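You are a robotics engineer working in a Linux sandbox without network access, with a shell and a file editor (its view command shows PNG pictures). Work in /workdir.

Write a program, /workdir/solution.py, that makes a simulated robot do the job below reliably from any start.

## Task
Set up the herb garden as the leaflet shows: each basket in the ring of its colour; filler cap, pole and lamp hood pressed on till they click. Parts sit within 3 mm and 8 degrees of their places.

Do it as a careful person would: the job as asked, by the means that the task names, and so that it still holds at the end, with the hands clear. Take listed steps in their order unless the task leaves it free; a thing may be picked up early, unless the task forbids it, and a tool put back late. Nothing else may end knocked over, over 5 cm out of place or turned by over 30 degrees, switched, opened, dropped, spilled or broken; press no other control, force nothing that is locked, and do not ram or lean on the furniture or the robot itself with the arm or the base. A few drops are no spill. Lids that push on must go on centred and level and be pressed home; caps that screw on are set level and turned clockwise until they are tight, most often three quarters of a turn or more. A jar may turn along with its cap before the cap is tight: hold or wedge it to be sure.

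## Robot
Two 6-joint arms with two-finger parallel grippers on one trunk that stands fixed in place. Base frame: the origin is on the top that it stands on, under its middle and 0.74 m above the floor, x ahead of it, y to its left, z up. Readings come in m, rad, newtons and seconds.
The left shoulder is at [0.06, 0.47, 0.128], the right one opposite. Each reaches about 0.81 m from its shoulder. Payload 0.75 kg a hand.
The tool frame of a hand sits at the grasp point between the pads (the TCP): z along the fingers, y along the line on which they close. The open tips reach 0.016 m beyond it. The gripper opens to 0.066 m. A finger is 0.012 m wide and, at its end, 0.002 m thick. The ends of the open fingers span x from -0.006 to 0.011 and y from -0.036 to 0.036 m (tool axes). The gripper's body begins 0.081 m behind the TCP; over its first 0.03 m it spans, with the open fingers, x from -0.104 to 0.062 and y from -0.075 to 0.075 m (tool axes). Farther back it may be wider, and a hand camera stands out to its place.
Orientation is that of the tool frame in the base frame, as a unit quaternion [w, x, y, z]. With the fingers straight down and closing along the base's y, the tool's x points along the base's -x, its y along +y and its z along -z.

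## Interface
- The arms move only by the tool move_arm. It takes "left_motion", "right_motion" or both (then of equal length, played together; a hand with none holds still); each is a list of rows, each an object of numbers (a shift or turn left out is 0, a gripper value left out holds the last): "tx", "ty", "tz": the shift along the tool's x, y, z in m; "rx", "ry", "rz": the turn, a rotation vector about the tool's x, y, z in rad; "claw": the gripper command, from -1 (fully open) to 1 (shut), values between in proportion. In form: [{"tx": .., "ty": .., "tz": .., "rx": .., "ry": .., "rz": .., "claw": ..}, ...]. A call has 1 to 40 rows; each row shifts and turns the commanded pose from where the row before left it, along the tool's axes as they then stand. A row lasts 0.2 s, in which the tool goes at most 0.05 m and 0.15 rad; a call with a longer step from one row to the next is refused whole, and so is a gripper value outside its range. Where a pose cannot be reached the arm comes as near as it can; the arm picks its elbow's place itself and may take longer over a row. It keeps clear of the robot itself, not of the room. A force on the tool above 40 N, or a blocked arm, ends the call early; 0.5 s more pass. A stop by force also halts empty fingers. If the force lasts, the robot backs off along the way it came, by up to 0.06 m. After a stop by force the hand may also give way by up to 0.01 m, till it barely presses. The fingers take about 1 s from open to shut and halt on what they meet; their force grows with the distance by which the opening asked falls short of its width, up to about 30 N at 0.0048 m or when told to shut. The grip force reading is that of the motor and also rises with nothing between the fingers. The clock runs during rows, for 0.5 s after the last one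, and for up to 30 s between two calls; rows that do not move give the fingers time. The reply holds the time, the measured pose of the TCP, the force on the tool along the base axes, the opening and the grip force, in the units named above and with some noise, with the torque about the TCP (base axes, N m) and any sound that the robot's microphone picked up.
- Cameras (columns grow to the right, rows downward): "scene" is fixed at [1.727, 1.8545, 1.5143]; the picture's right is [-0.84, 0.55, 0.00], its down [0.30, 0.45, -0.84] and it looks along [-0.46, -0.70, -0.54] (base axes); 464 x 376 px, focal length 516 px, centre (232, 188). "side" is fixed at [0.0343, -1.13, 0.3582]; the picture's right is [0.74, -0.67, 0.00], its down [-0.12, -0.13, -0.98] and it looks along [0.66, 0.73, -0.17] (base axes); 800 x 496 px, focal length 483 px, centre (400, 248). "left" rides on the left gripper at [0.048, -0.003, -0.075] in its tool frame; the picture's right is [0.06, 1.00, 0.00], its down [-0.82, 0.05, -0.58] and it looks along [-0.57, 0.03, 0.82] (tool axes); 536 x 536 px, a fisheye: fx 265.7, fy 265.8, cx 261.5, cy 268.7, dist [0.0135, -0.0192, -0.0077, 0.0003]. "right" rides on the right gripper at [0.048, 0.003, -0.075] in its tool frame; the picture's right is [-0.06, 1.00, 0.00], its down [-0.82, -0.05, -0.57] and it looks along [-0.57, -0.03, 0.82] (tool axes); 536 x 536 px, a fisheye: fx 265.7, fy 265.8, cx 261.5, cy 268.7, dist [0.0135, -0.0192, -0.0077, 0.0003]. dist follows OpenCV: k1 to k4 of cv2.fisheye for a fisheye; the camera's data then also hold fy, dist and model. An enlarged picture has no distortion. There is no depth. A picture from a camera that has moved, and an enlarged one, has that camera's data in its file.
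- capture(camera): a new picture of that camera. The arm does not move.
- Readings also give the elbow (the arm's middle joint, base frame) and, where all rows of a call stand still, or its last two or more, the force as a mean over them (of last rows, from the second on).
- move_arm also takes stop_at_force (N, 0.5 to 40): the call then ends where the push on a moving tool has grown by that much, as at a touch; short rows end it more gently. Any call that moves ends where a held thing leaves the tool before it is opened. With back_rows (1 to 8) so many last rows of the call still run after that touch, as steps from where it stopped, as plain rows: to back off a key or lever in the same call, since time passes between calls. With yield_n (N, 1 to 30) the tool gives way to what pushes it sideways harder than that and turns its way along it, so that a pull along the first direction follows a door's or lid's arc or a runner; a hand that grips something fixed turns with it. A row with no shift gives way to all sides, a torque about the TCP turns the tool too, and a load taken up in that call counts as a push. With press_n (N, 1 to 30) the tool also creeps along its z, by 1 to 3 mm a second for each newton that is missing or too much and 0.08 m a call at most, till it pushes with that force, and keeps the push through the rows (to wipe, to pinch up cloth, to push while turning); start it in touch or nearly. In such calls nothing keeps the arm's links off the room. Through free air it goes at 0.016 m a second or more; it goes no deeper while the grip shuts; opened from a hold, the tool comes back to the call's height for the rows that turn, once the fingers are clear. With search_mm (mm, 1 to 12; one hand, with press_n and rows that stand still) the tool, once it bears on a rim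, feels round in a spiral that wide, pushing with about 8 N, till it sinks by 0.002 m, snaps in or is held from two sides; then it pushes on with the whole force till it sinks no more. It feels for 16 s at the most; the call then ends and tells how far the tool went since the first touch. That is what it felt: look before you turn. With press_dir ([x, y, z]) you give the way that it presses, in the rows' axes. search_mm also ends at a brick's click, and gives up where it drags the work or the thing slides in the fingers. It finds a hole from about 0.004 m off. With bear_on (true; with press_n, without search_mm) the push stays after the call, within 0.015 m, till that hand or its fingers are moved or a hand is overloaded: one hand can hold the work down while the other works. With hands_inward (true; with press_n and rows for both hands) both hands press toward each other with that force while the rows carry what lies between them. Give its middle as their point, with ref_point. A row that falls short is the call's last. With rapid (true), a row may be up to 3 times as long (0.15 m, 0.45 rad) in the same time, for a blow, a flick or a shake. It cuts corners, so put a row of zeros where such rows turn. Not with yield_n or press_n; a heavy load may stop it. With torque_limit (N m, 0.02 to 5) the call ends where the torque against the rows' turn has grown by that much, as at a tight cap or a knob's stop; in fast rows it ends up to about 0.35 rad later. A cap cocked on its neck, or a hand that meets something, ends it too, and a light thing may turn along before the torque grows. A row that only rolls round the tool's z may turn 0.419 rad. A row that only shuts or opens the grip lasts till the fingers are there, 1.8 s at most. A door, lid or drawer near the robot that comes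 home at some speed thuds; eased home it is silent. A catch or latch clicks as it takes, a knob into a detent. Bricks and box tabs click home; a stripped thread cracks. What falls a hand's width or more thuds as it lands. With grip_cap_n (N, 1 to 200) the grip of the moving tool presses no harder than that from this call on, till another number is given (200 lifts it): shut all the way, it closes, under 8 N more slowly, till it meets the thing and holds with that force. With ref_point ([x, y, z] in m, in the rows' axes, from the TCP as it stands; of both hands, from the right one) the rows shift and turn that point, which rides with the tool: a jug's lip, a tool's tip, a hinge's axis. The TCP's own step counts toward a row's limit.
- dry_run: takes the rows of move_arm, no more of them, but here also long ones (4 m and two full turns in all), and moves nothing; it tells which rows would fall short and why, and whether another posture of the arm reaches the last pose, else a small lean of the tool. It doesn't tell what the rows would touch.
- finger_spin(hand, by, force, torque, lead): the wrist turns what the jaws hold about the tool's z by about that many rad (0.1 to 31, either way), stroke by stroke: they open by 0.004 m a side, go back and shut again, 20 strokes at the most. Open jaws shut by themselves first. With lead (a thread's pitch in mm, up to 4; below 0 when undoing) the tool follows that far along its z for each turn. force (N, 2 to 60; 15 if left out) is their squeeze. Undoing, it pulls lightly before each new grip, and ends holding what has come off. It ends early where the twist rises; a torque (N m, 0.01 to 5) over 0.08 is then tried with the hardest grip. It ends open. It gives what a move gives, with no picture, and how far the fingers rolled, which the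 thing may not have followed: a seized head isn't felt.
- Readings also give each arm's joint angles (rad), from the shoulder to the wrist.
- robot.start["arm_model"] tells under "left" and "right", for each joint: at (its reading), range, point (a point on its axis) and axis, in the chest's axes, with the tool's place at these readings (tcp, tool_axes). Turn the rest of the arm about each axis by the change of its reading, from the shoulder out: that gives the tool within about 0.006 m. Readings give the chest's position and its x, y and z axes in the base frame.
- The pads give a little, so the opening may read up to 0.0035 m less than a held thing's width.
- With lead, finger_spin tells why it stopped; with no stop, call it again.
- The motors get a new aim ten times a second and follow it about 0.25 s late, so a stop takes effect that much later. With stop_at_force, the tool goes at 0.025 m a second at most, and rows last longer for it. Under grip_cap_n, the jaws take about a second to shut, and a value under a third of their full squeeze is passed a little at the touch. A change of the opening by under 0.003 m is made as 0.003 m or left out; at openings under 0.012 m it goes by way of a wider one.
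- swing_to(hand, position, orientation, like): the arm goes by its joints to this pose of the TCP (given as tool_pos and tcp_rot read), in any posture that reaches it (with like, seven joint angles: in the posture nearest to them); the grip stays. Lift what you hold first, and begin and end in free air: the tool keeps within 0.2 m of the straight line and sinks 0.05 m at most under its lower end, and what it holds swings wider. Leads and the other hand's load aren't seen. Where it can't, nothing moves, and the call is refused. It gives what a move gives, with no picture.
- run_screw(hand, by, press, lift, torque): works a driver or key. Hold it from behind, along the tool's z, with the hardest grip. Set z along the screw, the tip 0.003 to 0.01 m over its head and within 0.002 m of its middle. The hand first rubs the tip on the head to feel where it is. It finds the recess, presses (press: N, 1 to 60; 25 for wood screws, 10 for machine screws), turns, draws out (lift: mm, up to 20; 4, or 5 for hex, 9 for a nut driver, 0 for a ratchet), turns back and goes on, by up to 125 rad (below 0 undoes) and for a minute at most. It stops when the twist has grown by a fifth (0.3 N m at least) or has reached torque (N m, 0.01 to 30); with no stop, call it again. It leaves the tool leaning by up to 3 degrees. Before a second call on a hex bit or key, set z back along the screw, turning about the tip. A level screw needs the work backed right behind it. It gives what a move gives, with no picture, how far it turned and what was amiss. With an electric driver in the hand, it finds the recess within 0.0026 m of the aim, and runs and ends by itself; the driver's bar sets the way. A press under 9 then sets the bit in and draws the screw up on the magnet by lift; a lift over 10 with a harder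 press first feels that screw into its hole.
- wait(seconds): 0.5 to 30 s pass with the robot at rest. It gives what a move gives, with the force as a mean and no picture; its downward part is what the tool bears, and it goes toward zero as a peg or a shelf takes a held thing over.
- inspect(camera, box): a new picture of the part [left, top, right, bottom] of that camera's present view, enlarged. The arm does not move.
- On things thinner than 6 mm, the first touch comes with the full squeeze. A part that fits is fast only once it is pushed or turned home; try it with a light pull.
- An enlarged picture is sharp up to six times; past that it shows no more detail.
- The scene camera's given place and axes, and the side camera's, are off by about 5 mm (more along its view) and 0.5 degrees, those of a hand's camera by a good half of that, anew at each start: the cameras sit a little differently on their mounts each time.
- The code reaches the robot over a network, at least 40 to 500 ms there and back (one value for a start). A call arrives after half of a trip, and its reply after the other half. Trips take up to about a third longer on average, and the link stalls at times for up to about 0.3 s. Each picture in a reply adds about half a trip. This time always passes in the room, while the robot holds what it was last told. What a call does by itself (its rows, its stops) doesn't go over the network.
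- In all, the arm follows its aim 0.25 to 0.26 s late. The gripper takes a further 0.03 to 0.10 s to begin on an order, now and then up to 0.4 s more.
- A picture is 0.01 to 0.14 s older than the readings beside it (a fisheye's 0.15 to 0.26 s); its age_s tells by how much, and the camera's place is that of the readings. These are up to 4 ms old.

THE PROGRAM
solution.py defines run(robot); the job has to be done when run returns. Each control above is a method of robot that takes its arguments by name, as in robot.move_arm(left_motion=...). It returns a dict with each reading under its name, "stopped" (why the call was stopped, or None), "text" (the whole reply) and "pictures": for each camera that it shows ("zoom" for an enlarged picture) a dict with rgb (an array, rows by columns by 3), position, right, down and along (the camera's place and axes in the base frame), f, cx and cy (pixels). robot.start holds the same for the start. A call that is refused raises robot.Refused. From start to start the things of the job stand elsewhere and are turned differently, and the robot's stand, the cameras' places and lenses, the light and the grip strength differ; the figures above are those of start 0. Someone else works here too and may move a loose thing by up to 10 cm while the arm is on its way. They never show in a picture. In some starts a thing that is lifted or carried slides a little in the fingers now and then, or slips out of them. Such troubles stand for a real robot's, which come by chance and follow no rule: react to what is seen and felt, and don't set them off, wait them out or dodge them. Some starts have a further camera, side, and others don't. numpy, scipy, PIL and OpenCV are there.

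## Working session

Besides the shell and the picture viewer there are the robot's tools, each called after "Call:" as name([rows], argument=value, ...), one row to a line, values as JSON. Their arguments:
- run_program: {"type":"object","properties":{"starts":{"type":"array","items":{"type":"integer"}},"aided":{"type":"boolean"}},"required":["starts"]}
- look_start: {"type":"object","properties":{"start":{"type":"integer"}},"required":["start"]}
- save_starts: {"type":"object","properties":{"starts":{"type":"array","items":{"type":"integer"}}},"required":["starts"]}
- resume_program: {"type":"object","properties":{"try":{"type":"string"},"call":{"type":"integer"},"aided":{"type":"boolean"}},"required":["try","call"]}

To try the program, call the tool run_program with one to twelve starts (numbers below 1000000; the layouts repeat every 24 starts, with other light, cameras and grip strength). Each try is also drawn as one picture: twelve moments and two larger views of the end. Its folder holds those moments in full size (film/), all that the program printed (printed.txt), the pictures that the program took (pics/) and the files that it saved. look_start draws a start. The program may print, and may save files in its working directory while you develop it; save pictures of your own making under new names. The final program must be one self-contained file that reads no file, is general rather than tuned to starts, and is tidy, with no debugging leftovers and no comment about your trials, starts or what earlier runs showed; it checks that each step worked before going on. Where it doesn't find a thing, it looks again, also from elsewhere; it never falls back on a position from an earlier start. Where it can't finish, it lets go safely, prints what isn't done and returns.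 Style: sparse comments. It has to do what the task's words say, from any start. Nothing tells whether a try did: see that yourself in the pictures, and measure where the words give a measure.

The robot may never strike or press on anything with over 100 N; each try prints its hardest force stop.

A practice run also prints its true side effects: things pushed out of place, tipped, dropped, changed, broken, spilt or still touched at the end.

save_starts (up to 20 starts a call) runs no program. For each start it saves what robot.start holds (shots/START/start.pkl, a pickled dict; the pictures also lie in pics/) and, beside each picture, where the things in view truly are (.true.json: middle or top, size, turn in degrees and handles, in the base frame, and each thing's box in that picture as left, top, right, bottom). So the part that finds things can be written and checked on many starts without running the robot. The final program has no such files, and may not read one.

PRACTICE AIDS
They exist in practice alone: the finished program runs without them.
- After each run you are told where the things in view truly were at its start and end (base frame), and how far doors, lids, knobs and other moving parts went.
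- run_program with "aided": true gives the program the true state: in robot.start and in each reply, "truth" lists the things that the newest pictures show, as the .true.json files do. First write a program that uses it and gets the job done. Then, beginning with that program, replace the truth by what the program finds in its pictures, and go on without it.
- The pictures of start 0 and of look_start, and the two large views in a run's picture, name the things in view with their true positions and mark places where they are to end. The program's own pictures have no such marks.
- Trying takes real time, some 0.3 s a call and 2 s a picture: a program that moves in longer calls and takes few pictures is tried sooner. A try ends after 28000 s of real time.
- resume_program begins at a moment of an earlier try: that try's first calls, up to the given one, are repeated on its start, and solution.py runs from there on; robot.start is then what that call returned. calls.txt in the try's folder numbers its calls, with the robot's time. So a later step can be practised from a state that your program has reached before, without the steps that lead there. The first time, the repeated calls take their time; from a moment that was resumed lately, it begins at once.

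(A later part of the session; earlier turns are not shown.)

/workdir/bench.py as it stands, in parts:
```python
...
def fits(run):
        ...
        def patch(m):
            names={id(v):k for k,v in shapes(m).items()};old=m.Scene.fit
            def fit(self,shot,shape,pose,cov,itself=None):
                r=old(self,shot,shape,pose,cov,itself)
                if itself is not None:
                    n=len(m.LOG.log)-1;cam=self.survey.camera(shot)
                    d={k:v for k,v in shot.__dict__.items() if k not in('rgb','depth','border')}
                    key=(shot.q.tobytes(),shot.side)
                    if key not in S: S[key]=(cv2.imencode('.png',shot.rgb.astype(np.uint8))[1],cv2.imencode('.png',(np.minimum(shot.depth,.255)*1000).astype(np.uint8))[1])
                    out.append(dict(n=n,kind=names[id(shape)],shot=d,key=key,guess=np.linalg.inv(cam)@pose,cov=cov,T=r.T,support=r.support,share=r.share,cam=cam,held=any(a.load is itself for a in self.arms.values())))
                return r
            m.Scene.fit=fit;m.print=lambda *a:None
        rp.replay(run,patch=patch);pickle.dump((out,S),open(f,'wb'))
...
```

```bash
cd /workdir && kill -- -$(cat /tmp/bash_jobs.1000/7a6f930708e8/pid); sed -i 's/m.Scene.fit=fit;m.print=lambda \*a:None/m.Scene.fit=fit;m.print=lambda *a:None;m.KEPT=None/' bench.py; ls -la /tmp/fits_*; cat > a.py <<'E'
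import bench,sys
for k in sys.argv[1:]: print(k,len(bench.fits('013_start'+k)),flush=True)
E
export OMP_NUM_THREADS=1 OPENBLAS_NUM_THREADS=1; (timeout 500 python3 a.py 0 1 2 3 > /tmp/a.txt 2>&1 & timeout 500 python3 a.py 4 6 7 8 > /tmp/b.txt 2>&1; wait; cat /tmp/a.txt /tmp/b.txt)
```

```text
-rw-r--r-- 1 agent agent 77487256 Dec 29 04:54 /tmp/fits_013_start0.pkl
-rw-r--r-- 1 agent agent 30690406 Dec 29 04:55 /tmp/fits_013_start1.pkl
-rw-r--r-- 1 agent agent 25673973 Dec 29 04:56 /tmp/fits_013_start2.pkl
-rw-r--r-- 1 agent agent 86157586 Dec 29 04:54 /tmp/fits_013_start4.pkl
-rw-r--r-- 1 agent agent 43233192 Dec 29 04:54 /tmp/fits_013_start6.pkl
-rw-r--r-- 1 agent agent 30108452 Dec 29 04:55 /tmp/fits_013_start7.pkl
0 424
1 146
2 160
ended: Stuck('there is no way to take the cone')
3 267
4 434
6 113
7 124
ended: Stuck('there is no way to take the cone')
8 294
```

```bash
cd /workdir && wc -l src/*.py *.py && ls /tmp/fits_* && ps aux | grep python | head
```

```text
[ctx4] pole model: tenon dark + creases (yaw ambiguity 65deg); LOOKOUTS regrouped (t_stock.py offline order no longer matches: left has 4 views).
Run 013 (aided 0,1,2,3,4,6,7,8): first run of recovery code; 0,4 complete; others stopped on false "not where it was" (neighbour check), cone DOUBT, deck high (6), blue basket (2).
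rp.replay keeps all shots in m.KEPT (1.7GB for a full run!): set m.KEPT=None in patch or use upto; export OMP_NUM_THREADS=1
   144 src/p1_geom.py
   361 src/p2_vision.py
   206 src/p3_models.py
   177 src/p4_arm.py
   227 src/p5_scene.py
   260 src/p6_hands.py
   270 src/p7_job.py
     2 a.py
    15 b.py
    32 bench.py
     6 build.py
    32 cal8.py
    35 calfit.py
    12 ctl.py
   108 dev.py
     4 ed.py
    92 eng.py
    42 expl.py
    60 kin.py
  1753 lib.py
    32 m_deck.py
    28 m_fing.py
    51 m_parts.py
    42 m_tank.py
    14 mont.py
    73 off.py
    22 rp.py
    33 shape.py
  1753 solution.py
    29 t_det.py
    22 t_small.py
    21 t_stock.py
     8 tru.py
    15 truth.py
    21 vis0.py
    39 x_survey.py
  6041 total
/tmp/fits_013_start0.pkl
/tmp/fits_013_start1.pkl
/tmp/fits_013_start2.pkl
/tmp/fits_013_start3.pkl
/tmp/fits_013_start4.pkl
/tmp/fits_013_start6.pkl
/tmp/fits_013_start7.pkl
/tmp/fits_013_start8.pkl
agent     5738  0.0  0.0   3616  2220 ?        R    05:16   0:00 grep python
```

```bash
cd /workdir && cat src/p1_geom.py src/p2_vision.py
```

```text
"""Sets up the herb garden: pump, deck, baskets, cones, domes, filler cap, pole, hood.

The hand cameras do all the finding. Parts are located by fitting their outlines,
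and the same fits calibrate both arms. Poses are 4x4 matrices, in metres.
"""
import contextlib
import copy
import itertools

import cv2
import numpy as np
from scipy.spatial.transform import Rotation

PI = np.pi
EX, EY, EZ = np.eye(3)


# ---------------------------------------------------------------- poses

def turn(axis, angle):
    angle = np.asarray(angle, float)
    i, j = (axis + 1) % 3, (axis + 2) % 3
    T = np.zeros(angle.shape + (4, 4)) + np.eye(4)
    T[..., i, i] = T[..., j, j] = np.cos(angle)
    T[..., j, i] = np.sin(angle)
    T[..., i, j] = -np.sin(angle)
    return T


def shift(*p):
    p = np.asarray(p if len(p) == 3 else p[0], float)
    T = np.zeros(p.shape[:-1] + (4, 4)) + np.eye(4)
    T[..., :3, 3] = p
    return T


def flat(x, y, z, yaw=0.0):
    return shift(x, y, z) @ turn(2, yaw)


def twist(v):
    v = np.asarray(v, float)
    T = shift(v[..., :3])
    T[..., :3, :3] = Rotation.from_rotvec(v[..., 3:].reshape(-1, 3).copy()).as_matrix().reshape(T.shape[:-2] + (3, 3))
    return T


def untwist(T):
    w = Rotation.from_matrix(T[..., :3, :3].reshape(-1, 3, 3)).as_rotvec()
    return np.concatenate([T[..., :3, 3], w.reshape(T.shape[:-2] + (3,))], -1)


def blend(A, B, f):
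    return A @ twist(f * untwist(inv(A) @ B))


inv = np.linalg.inv
norm = np.linalg.norm


def apply(T, P):
    return np.asarray(P, float) @ np.swapaxes(T[..., :3, :3], -1, -2) + (T[..., None, :3, 3] if T.ndim > 2 else T[:3, 3])


def unit(v):
    return v / (norm(v, axis=-1, keepdims=True) + 1e-12)


def wrap(a):
    return (a + PI) % (2 * PI) - PI


def yaw_of(T):
    return np.arctan2(T[..., 1, 0] - T[..., 0, 1], T[..., 0, 0] + T[..., 1, 1])


def lean_of(T):
    return np.arccos(np.clip(T[..., 2, 2], -1, 1))


def levelled(T, z=None):
    return flat(T[0, 3], T[1, 3], T[2, 3] if z is None else z, yaw_of(T))


def upright(T):
    return lean_of(T) < 0.1


def raised(T, dz):
    return shift(np.multiply.outer(dz, EZ)) @ T


def grid(*axes):
    return np.stack(np.meshgrid(*axes, indexing="ij"), -1).reshape(-1, len(axes))


def pointing(heading, tilt=0.0):
    """Fingers down, their tips swung out by tilt toward the heading."""
    return turn(2, heading) @ turn(1, PI - tilt)


# ---------------------------------------------------------------- arm geometry

UPPER, FORE, HAND, CRANK = 0.3059, 0.3, 0.1998, 0.196
SIDE = {"left": -1, "right": 1}
SHOULDER = {"left": np.array([0.06, 0.47, 0.128]), "right": np.array([0.06, -0.47, 0.128])}
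LOWEST = np.array([-3.0, -1.75, 0.30, -2.9, 0.15, -2.95])
HIGHEST = np.array([3.0, 1.19, 3.0, 2.9, 2.15, 2.95])


def forward(side, q):
    s = SIDE[side]
    a, b, c, d, e, f = np.moveaxis(q, -1, 0)
    return (shift(SHOULDER[side]) @ turn(2, s * a) @ turn(1, b + CRANK) @ shift(0, 0, UPPER) @ turn(1, c - CRANK)
            @ shift(0, 0, FORE) @ turn(2, s * d) @ turn(1, e) @ turn(2, s * f) @ shift(0, 0, HAND))


def wrist_of(side, T):
    return T[..., :3, 3] - HAND * T[..., :3, 2] - SHOULDER[side]


def backward(side, T):
    """Joint angles for a tool pose; out of reach, the arm is stretched toward it."""
    s = SIDE[side]
    x, y, z = np.moveaxis(wrist_of(side, T), -1, 0)
    d = np.clip(np.sqrt(x * x + y * y + z * z), 0.1, UPPER + FORE - 1e-6)
    heading, slope = np.arctan2(y, x), np.arctan2(np.hypot(x, y), z)
    b = slope - np.arccos((UPPER ** 2 + d * d - FORE ** 2) / (2 * UPPER * d)) - CRANK
    c = slope + np.arccos((FORE ** 2 + d * d - UPPER ** 2) / (2 * FORE * d)) - b
    M = inv(turn(2, heading) @ turn(1, b + c)) @ T
    return np.stack([s * heading, b, c, s * np.arctan2(M[..., 1, 2], M[..., 0, 2]),
                     np.arccos(np.clip(M[..., 2, 2], -1, 1)), s * np.arctan2(M[..., 2, 1], -M[..., 2, 0])], -1)


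def elbow_of(side, q):
    upper = turn(2, SIDE[side] * q[..., 0]) @ turn(1, q[..., 1] + CRANK)
    return SHOULDER[side] + UPPER * upper[..., :3, 2]


def levers(q):
    """Horizontal spans of the upper arm, the forearm and the hand."""
    b, c, d, e = (q[..., i] for i in (1, 2, 3, 4))
    hand = np.sin(b + c) * np.cos(e) + np.cos(b + c) * np.sin(e) * np.cos(d)
    return UPPER * np.sin(b + CRANK), FORE * np.sin(b + c), HAND * hand


# ---------------------------------------------------------------- edge fitting

ANY = ZERO = np.zeros(3)
BRIGHT = np.ones(3) / 3
WHITE = np.array([-0.3, 0.2, 0.9])


def edges(points, along, outward, tint):
    """Edge samples: place, direction, outer side and the colour weights that are higher inside."""
    return np.stack([np.broadcast_to(a, np.shape(points)) for a in (points, along, outward, tint)], 1).astype(float)


def line(a, b, outward, tint, n, trim=0.06):
    a, b = np.array(a, float), np.array(b, float)
    return edges(a + np.linspace(trim, 1 - trim, n)[:, None] * (b - a), unit(b - a), unit(np.array(outward)), tint)


def circle(centre, radius, tint, n, out=1):
    a = 2 * PI * (np.arange(n) + 0.5) / n
    d = np.stack([np.cos(a), np.sin(a), 0 * a], 1)
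    return edges(centre + radius * d, np.cross(EZ, d), out * d, tint)


def frame(centre, half_x, half_y, tint, n, out=1):
    sides = [(s * EX * half_x, EY * half_y) for s in (-1, 1)] + [(s * EY * half_y, EX * half_x) for s in (-1, 1)]
    return np.concatenate([line(centre + c - u, centre + c + u, out * unit(c), tint, n, 0.15) for c, u in sides])


def lathe(*profile, n=40):
    a = 2 * PI * np.arange(n) / n
    return np.concatenate([np.stack([r * np.cos(a), r * np.sin(a), z + 0 * a], 1) for r, z in profile])


def block(half_x, y0, y1, z0, z1, corner=0.0, bevel=0.0):
    """A box with rounded upright corners and rounded top and bottom edges."""
    arc = np.linspace(0, PI / 2, 5)
    return np.unique([(sx * (half_x - corner + (corner - bevel * (1 - np.cos(b))) * np.cos(a)),
                       y + sy * (-corner + (corner - bevel * (1 - np.cos(b))) * np.sin(a)),
                       z - sz * bevel * (1 - np.sin(b)))
                      for sx in (-1, 1) for sy, y in ((-1, y0), (1, y1)) for sz, z in ((-1, z0), (1, z1))
                      for a in arc for b in arc], axis=0)


FACETS = np.concatenate([lathe((1, 0), n=16), unit(lathe((1, 1), (1, -1), n=8)), [EZ, -EZ]])


def hull(solid):
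    """A convex solid as its extent along each facet direction."""
    return (solid @ FACETS.T).max(0)


def rim(solid, eye):
    """The corners of a convex solid's outline from the eye, and the outward normals between them."""
    d = unit(solid - eye)
    axis = unit(d.min(0) + d.max(0))
    u = unit(np.cross(axis, EX if abs(axis[0]) < 0.8 else EY))
    xy = np.stack([d @ u, d @ np.cross(axis, u)], 1) / np.maximum(d @ axis, 0.05)[:, None]
    a = solid[cv2.convexHull(xy.astype(np.float32), returnPoints=False)[:, 0]]
    n = unit(np.cross(np.roll(a, -1, 0) - a, a - eye))
    return a, n * -np.sign((n @ d.mean(0)).sum())


def outline(contours, eye, density=1.0):
    """The outer contour of convex solids, each given with its tint and number of samples."""
    rims = [rim(solid, eye) for solid, _, _ in contours]
    out = []
    for k, ((a, normal), (_, tint, n)) in enumerate(zip(rims, contours)):
        span = norm(unit(np.roll(a, -1, 0) - eye) - unit(a - eye), axis=1)
        at, ends = np.arange(0.5, density * n) * span.sum() / (density * n + 0.5), np.cumsum(span)
        i = np.minimum(np.searchsorted(ends, at), len(a) - 1)
        along = (np.roll(a, -1, 0) - a)[i]
        points = a[i] + along * (1 - (ends[i] - at) / span[i])[:, None]
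        free = np.ones(len(at), bool)
        for _, other in rims[:k] + rims[k + 1:]:
            free &= (unit(points - eye) @ other.T).max(-1) > 0.004
        out.append(edges(points, unit(along), normal[i], tint)[free])
    return out


class Shot:
    """A picture of a hand camera. Points are given in the camera's frame."""

    def __init__(self, picture):
        self.rgb = picture["rgb"].astype(np.float32)
        axes = np.array([picture["right"], picture["down"], picture["along"]]).T
        self.read = shift(picture["position"])
        self.read[:3, :3] = Rotation.from_matrix(axes).as_matrix()
        self.dist = picture.get("dist")
        self.focal = np.array([picture["f"], picture.get("fy", picture["f"])])
        self.centre = np.array([picture["cx"], picture["cy"]])
        self.depth = self.border = np.pad(np.full(np.array(self.rgb.shape[:2]) - 10, 9.0), 5)
        self.blockers = []

    def bare(self):
        shot = copy.copy(self)
        shot.depth, shot.blockers = self.border, []
        return shot

    def greyness(self):
        """The same shot, bright where it is pale and without colour."""
        shot = copy.copy(self)
        shot.rgb = np.repeat(0.6 * self.rgb.mean(-1, keepdims=True) - 1.4 * np.ptp(self.rgb, axis=-1, keepdims=True), 3, -1)
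        return shot

    def behind(self, solids):
        """The same shot, with what lies behind these convex solids blanked."""
        shot = copy.copy(self)
        shot.depth = self.depth.copy()
        for solid in solids:
            if unit(solid)[:, 2].min() > 0.05:
                a = rim(solid, ZERO)[0]
                ring = a[:, None] + np.arange(0, 1, 0.2)[:, None] * (np.roll(a, -1, 0) - a)[:, None]
                ring = [self.pixels(ring.reshape(-1, 3)).astype(np.int32)]
                mask = cv2.polylines(cv2.fillPoly(np.zeros(self.depth.shape, np.uint8), ring, 1), ring, True, 1, 4)
                np.minimum(shot.depth, norm(solid, axis=1).min(), out=shot.depth, where=mask > 0)
        return shot

    def pixels(self, P):
        if self.dist is None:
            return self.centre + self.focal * P[..., :2] / np.maximum(P[..., 2:], 1e-3)
        r = np.hypot(P[..., 0], P[..., 1]) + 1e-12
        t = np.arctan2(r, P[..., 2])
        bend = np.polyval(np.r_[self.dist[::-1], 1], np.minimum(t * t, 1.5))
        return self.centre + self.focal * P[..., :2] * (t * bend / r)[..., None]

    def sample(self, uv):
        grid = (uv.reshape(-1, uv.shape[-2], 2) - 0.5).astype(np.float32)
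        parts = [cv2.remap(self.rgb, grid[i:i + 30000], None, cv2.INTER_LINEAR) for i in range(0, len(grid), 30000)]
        return np.concatenate(parts).reshape(uv.shape[:-1] + (3,))

    def shows(self, P, uv=None):
        u, v = np.moveaxis(np.clip(self.pixels(P) if uv is None else uv, 0, np.array(self.depth.shape[::-1]) - 1), -1, 0)
        distance = norm(P, axis=-1)
        return (distance < self.depth[v.astype(int), u.astype(int)]) & (P[..., 2] > 0.49 * distance)

    def unblocked(self, P):
        free = self.shows(P)
        end = 1 - 0.004 / norm(P, axis=1)
        for M, extent in self.blockers:
            a, b = FACETS @ M[:3, 3] - extent - 0.001, apply(M, P) @ FACETS.T - extent - 0.001
            t = a / (a - b + 1e-12)
            enter = np.where(a > 0, np.where(b > 0, 2, t), 0).max(1)
            leave = np.where((a <= 0) & (b > 0), t, 1).min(1)
            free &= enter >= np.minimum(leave, end)
        return free

    def normals(self, T, e):
        P = apply(T, e[:, 0])
        uv = self.pixels(P)
        along = unit(self.pixels(apply(T, e[:, 0] + 1e-4 * e[:, 1])) - uv)
        normal = along[..., ::-1] * [1, -1]
        outward = self.pixels(apply(T, e[:, 0] + 1e-4 * e[:, 2])) - uv
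        return uv, along, normal * np.where((normal * outward).sum(-1, keepdims=True) < 0, -1, 1)

    def measure(self, T, e, span, faint=4.0):
        """For each edge sample the strongest edge within span pixels across it."""
        uv, along, normal = self.normals(T, e)
        k = np.arange(-span - 2, span + 2.1, 0.5)
        at = uv[:, None] + k[:, None] * normal[:, None]
        s = sum(self.sample(at + a * along[:, None]) for a in (-1.5, -0.5, 0.5, 1.5)) / 4
        g = contrast((s[:, :-4] + s[:, 1:-3] - s[:, 3:-1] - s[:, 4:]) / 2, e[:, None, 3])
        k = k[3:-3]
        peak = (g[:, 1:-1] >= g[:, :-2]) & (g[:, 1:-1] > g[:, 2:]) & (g[:, 1:-1] > faint)
        i = np.argmax(np.sqrt(np.abs(g[:, 1:-1])) * peak * np.exp(-0.6 * (k / span) ** 2), 1)
        rows = np.arange(len(e))
        a, b, c = g[rows, i], g[rows, i + 1], g[rows, i + 2]
        off = k[i] + 0.25 * np.clip((a - c) / np.minimum(a - 2 * b + c, -1e-6), -1, 1)
        return uv + off[:, None] * normal, normal, peak[rows, i]


def contrast(step, tint):
    return np.where(tint.any(-1), (step * tint).sum(-1), norm(step, axis=-1) / 1.7)


class Fit:
    """Fits a model's edges to a shot, from a guess with the given covariance, in the model's frame."""

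    def __init__(self, shot, model, guess, cov, spans=(5, 3, 2), start=None):
        self.T = guess if start is None else start
        self.support = self.share = 0.0
        self.cov, firm = cov, inv(cov)
        nudges = twist(np.vstack([np.zeros(6), 1e-5 * np.eye(6)]))
        for span in spans:
            e = model(inv(self.T)[:3, 3])
            whole, e = len(e), e[shot.unblocked(apply(self.T, e[:, 0]))]
            if len(e) < 8:
                self.support = self.share = 0.0
                return
            found, normal, ok = shot.measure(self.T, e, span)
            for _ in range(4):
                r = ((shot.pixels(apply(self.T @ nudges, e[:, 0])) - found) * normal).sum(-1)
                r, J = r[0], (r[1:] - r[0]).T / 1e-5
                w = ok / (1 + (r / (0.3 * span)) ** 2) ** 2 / (0.5 * span) ** 2
                self.H, self.g = J.T @ (J * w[:, None]), J.T @ (w * r)
                step = -np.linalg.solve(self.H + firm, self.g - firm @ untwist(inv(self.T) @ guess))
                self.T, self.g = self.T @ twist(step), self.g + self.H @ step
            self.share = len(e) / whole
            slack = np.maximum(1.0, 0.0005 * shot.focal[0] / norm(apply(self.T, e[:, 0]), axis=1))
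            self.support = np.mean(ok & (np.abs(r + J @ step) < slack))
            self.cov = inv(self.H + firm)


def scan(shot, model, poses, gap):
    """How well the model's edges show at each of many nearby poses."""
    e = model(inv(poses[len(poses) // 2])[:3, 3])
    inner, outer = (apply(poses, e[:, 0] + s * gap * unit(e[:, 2])) for s in (-1, 1))
    uv = shot.pixels(inner)
    g = contrast(shot.sample(uv) - shot.sample(shot.pixels(outer)), e[:, 3])
    seen = shot.shows(inner, uv)
    return (np.maximum(np.tanh(g / 25), -0.5) * seen).sum(1) / (0.6 * seen.sum(1) + 0.4 * len(e))


DRAWS = 1.3 * np.random.default_rng(0).standard_normal((600, 6)) * (np.arange(600) != 300)[:, None]


def settle(shot, shape, guess, cov):
    """Fits a shape whose pose may be off the guess by the given covariance."""
    draws = DRAWS @ np.linalg.cholesky(cov).T
    points = shape.rough(inv(guess)[:3, 3])[::4, 0]
    doubt = np.sqrt(apply(twist(draws[:40]), points).var(0).sum(-1).mean() / 3)
    scale = shot.focal[0] / norm(apply(guess, points), axis=1).mean()
    plain = Fit(shot, shape.edges, guess, cov, (5, 4, 3, 2))
    if plain.support > 0.88:
        return plain
    T, coarse = guess, shot.greyness() if shape.milky else shot
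    for part in (1, 0.3):
        if part * doubt * scale > 1.5:
            score = scan(coarse, shape.rough, T @ twist(part * draws), np.clip(0.7 * part * doubt, 0.0015, 0.008))
            T = T @ twist(part * np.average(draws, 0, np.exp(60 * (score - score.max()))))
    wide = Fit(shot, shape.edges, guess, cov, [s for s in (14, 10, 7, 5, 4, 3, 2) if s <= max(5, doubt * scale)], T)
    return wide if wide.support > plain.support + 0.02 else plain


def search(shot, camera, shape, centre, half, stance):
    """Likely poses of a shape that rests in this stance within a rectangle, best first."""
    coarse = shot.greyness() if shape.milky else shot
    standing = abs(stance[2, 2]) > 0.99
    size = shape.size if standing else max(shape.size, shape.height / 2)
    turns = shape.turns if standing else 1
    step = np.clip(size / 6, 0.003, 0.008) if standing else 0.004
    yaws = np.arange(0, 2 * PI / turns, min(0.4, 2 * step / size)) if turns else [0]
    cells = grid(*[step * np.arange(-5, 6)] * 2, [0])
    found = []
    for tile in grid(*[11 * step * (np.arange(n) - (n - 1) / 2) for n in np.ceil(2 * np.array(half) / (11 * step))]):
        at = cells + np.r_[centre[:2] + tile, 0]
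        P = apply(inv(camera), at + apply(stance, shape.core))
        if not (shot.shows(P) & shape.coloured(shot.sample(shot.pixels(P)[None])[0])).any():
            continue
        for yaw in yaws:
            poses = shift(at) @ turn(2, yaw if turns else np.arctan2(*(at - camera[:3, 3])[:, 1::-1].T)) @ stance
            score = scan(coarse, shape.rough, inv(camera) @ poses, 0.8 * step)
            found.append((score.max(), poses[score.argmax()]))
    best = []
    for score, T in sorted(found, key=lambda f: -f[0]):
        if score > 0.3 and len(best) < 10 and all(shape.apart(T, other) > 3 * step for other in best):
            best.append(T)
    return best


def spread(*sigmas):
    return np.diag(np.square(sigmas))


def carried(cov, T):
    """A pose covariance of frame A, seen in frame B = A @ T."""
    R, p = T[:3, :3], T[:3, 3]
    M = np.block([[R.T, R.T @ np.cross(np.eye(3), p).T], [np.zeros((3, 3)), R.T]])
    return M @ cov @ M.T


# ---------------------------------------------------------------- calibration

SHOT_NOISE = spread(*[0.0003] * 3, *[0.0015] * 3)


class Survey:
    """Finds each arm's joint offsets, bending and camera mount from sightings of things at rest."""

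    PER_ARM = [0.035, 0.02, 0.02, 0.07, 0.05, 0.05] + [0.0025] * 3 + [0.007] * 3 + [0.015] * 3 + [0.0015] * 3 + [0.003] * 2

    def __init__(self, mounts):
        self.mounts = mounts
        self.sigma = np.array(self.PER_ARM * 2)
        self.x = np.zeros(len(self.sigma))
        self.cov = np.diag(self.sigma ** 2)
        self.marks, self.sightings = [], []

    def own(self, side, x=None):
        n = len(self.PER_ARM)
        start = n * (side == "right")
        return (self.x if x is None else x)[..., start:start + n]

    def offsets(self, side, q, x=None):
        a = self.own(side, x)
        upper, fore, hand = levers(q)
        load = np.stack([0 * fore, upper + fore - 0.45, fore - 0.28, 0 * fore, hand, 0 * fore], -1)
        return a[..., :6] + a[..., [12, 12, 13, 13, 14, 14]] * load

    def footing(self, side, x=None):
        a = self.own(side, x)
        return shift(SHOULDER[side] + a[..., 15:18]) @ turn(0, a[..., 18]) @ turn(1, a[..., 19]) @ shift(-SHOULDER[side])

    def tool(self, side, q, x=None):
        return self.footing(side, x) @ forward(side, q + self.offsets(side, q, x))

    def mount(self, side, x=None):
        return self.mounts[side] @ twist(self.own(side, x)[..., 6:12])

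    def camera(self, shot):
        return self.tool(shot.side, shot.q) @ self.mount(shot.side)

    def joints(self, side, T):
        q = backward(side, inv(self.footing(side)) @ T)
        return q - self.offsets(side, q - self.offsets(side, q))

    def add_mark(self, T, reach=0.05, yaw=0.3):
        self.marks.append((len(self.x), T))
        self.sigma = np.r_[self.sigma, reach, reach, yaw]
        self.x = np.r_[self.x, 0, 0, 0]
        self.cov = np.pad(self.cov, (0, 3))
        self.cov[-3:, -3:] = spread(reach, reach, yaw)
        return len(self.marks) - 1

    def mark(self, mark, x=None):
        i, T = self.marks[mark]
        a = (self.x if x is None else x)[..., i:i + 3]
        return T @ shift(a * [1, 1, 0]) @ turn(2, a[..., 2])

    def view(self, side, q, mark, x):
        """A mark's pose in the camera's frame; mark None is the tool itself."""
        seen = np.eye(4) if mark is None else inv(self.tool(side, q, x)) @ self.mark(mark, x)
        return inv(self.mount(side, x)) @ seen

    def linear(self, side, q, mark, T=None):
        used = self.own(side, np.arange(len(self.x)))
        if mark is not None:
            used = np.r_[used, self.marks[mark][0] + np.arange(3)]
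        x = np.tile(self.x, (len(used) + 1, 1))
        x[1 + np.arange(len(used)), used] += 1e-6
        views = self.view(side, q, mark, x)
        r = untwist(inv(views[0] if T is None else T) @ views)
        return views[0], r[0], (r[1:] - r[0]).T / 1e-6, used

    def expect(self, shot, mark):
        T, _, J, used = self.linear(shot.side, shot.q, mark)
        return T, J @ self.cov[np.ix_(used, used)] @ J.T + carried(SHOT_NOISE, T)

    def add(self, shot, mark, fit):
        noise = carried(SHOT_NOISE, fit.T) * (0.05 if mark is None else 1)
        soften = inv(np.eye(6) + fit.H @ noise)
        self.sightings.append((shot.side, shot.q, mark, fit.T, soften @ fit.H, soften @ fit.g))
        for _ in range(3 if len(self.sightings) < 16 else 1):
            H, g = np.diag(self.sigma ** -2), self.x / self.sigma ** 2
            for side, q, seen, T, firm, pull in self.sightings:
                _, r, J, used = self.linear(side, q, seen, T)
                H[np.ix_(used, used)] += J.T @ firm @ J
                g[used] += J.T @ (firm @ r + pull)
            self.cov = inv(H)
            self.x = self.x - self.cov @ g
```

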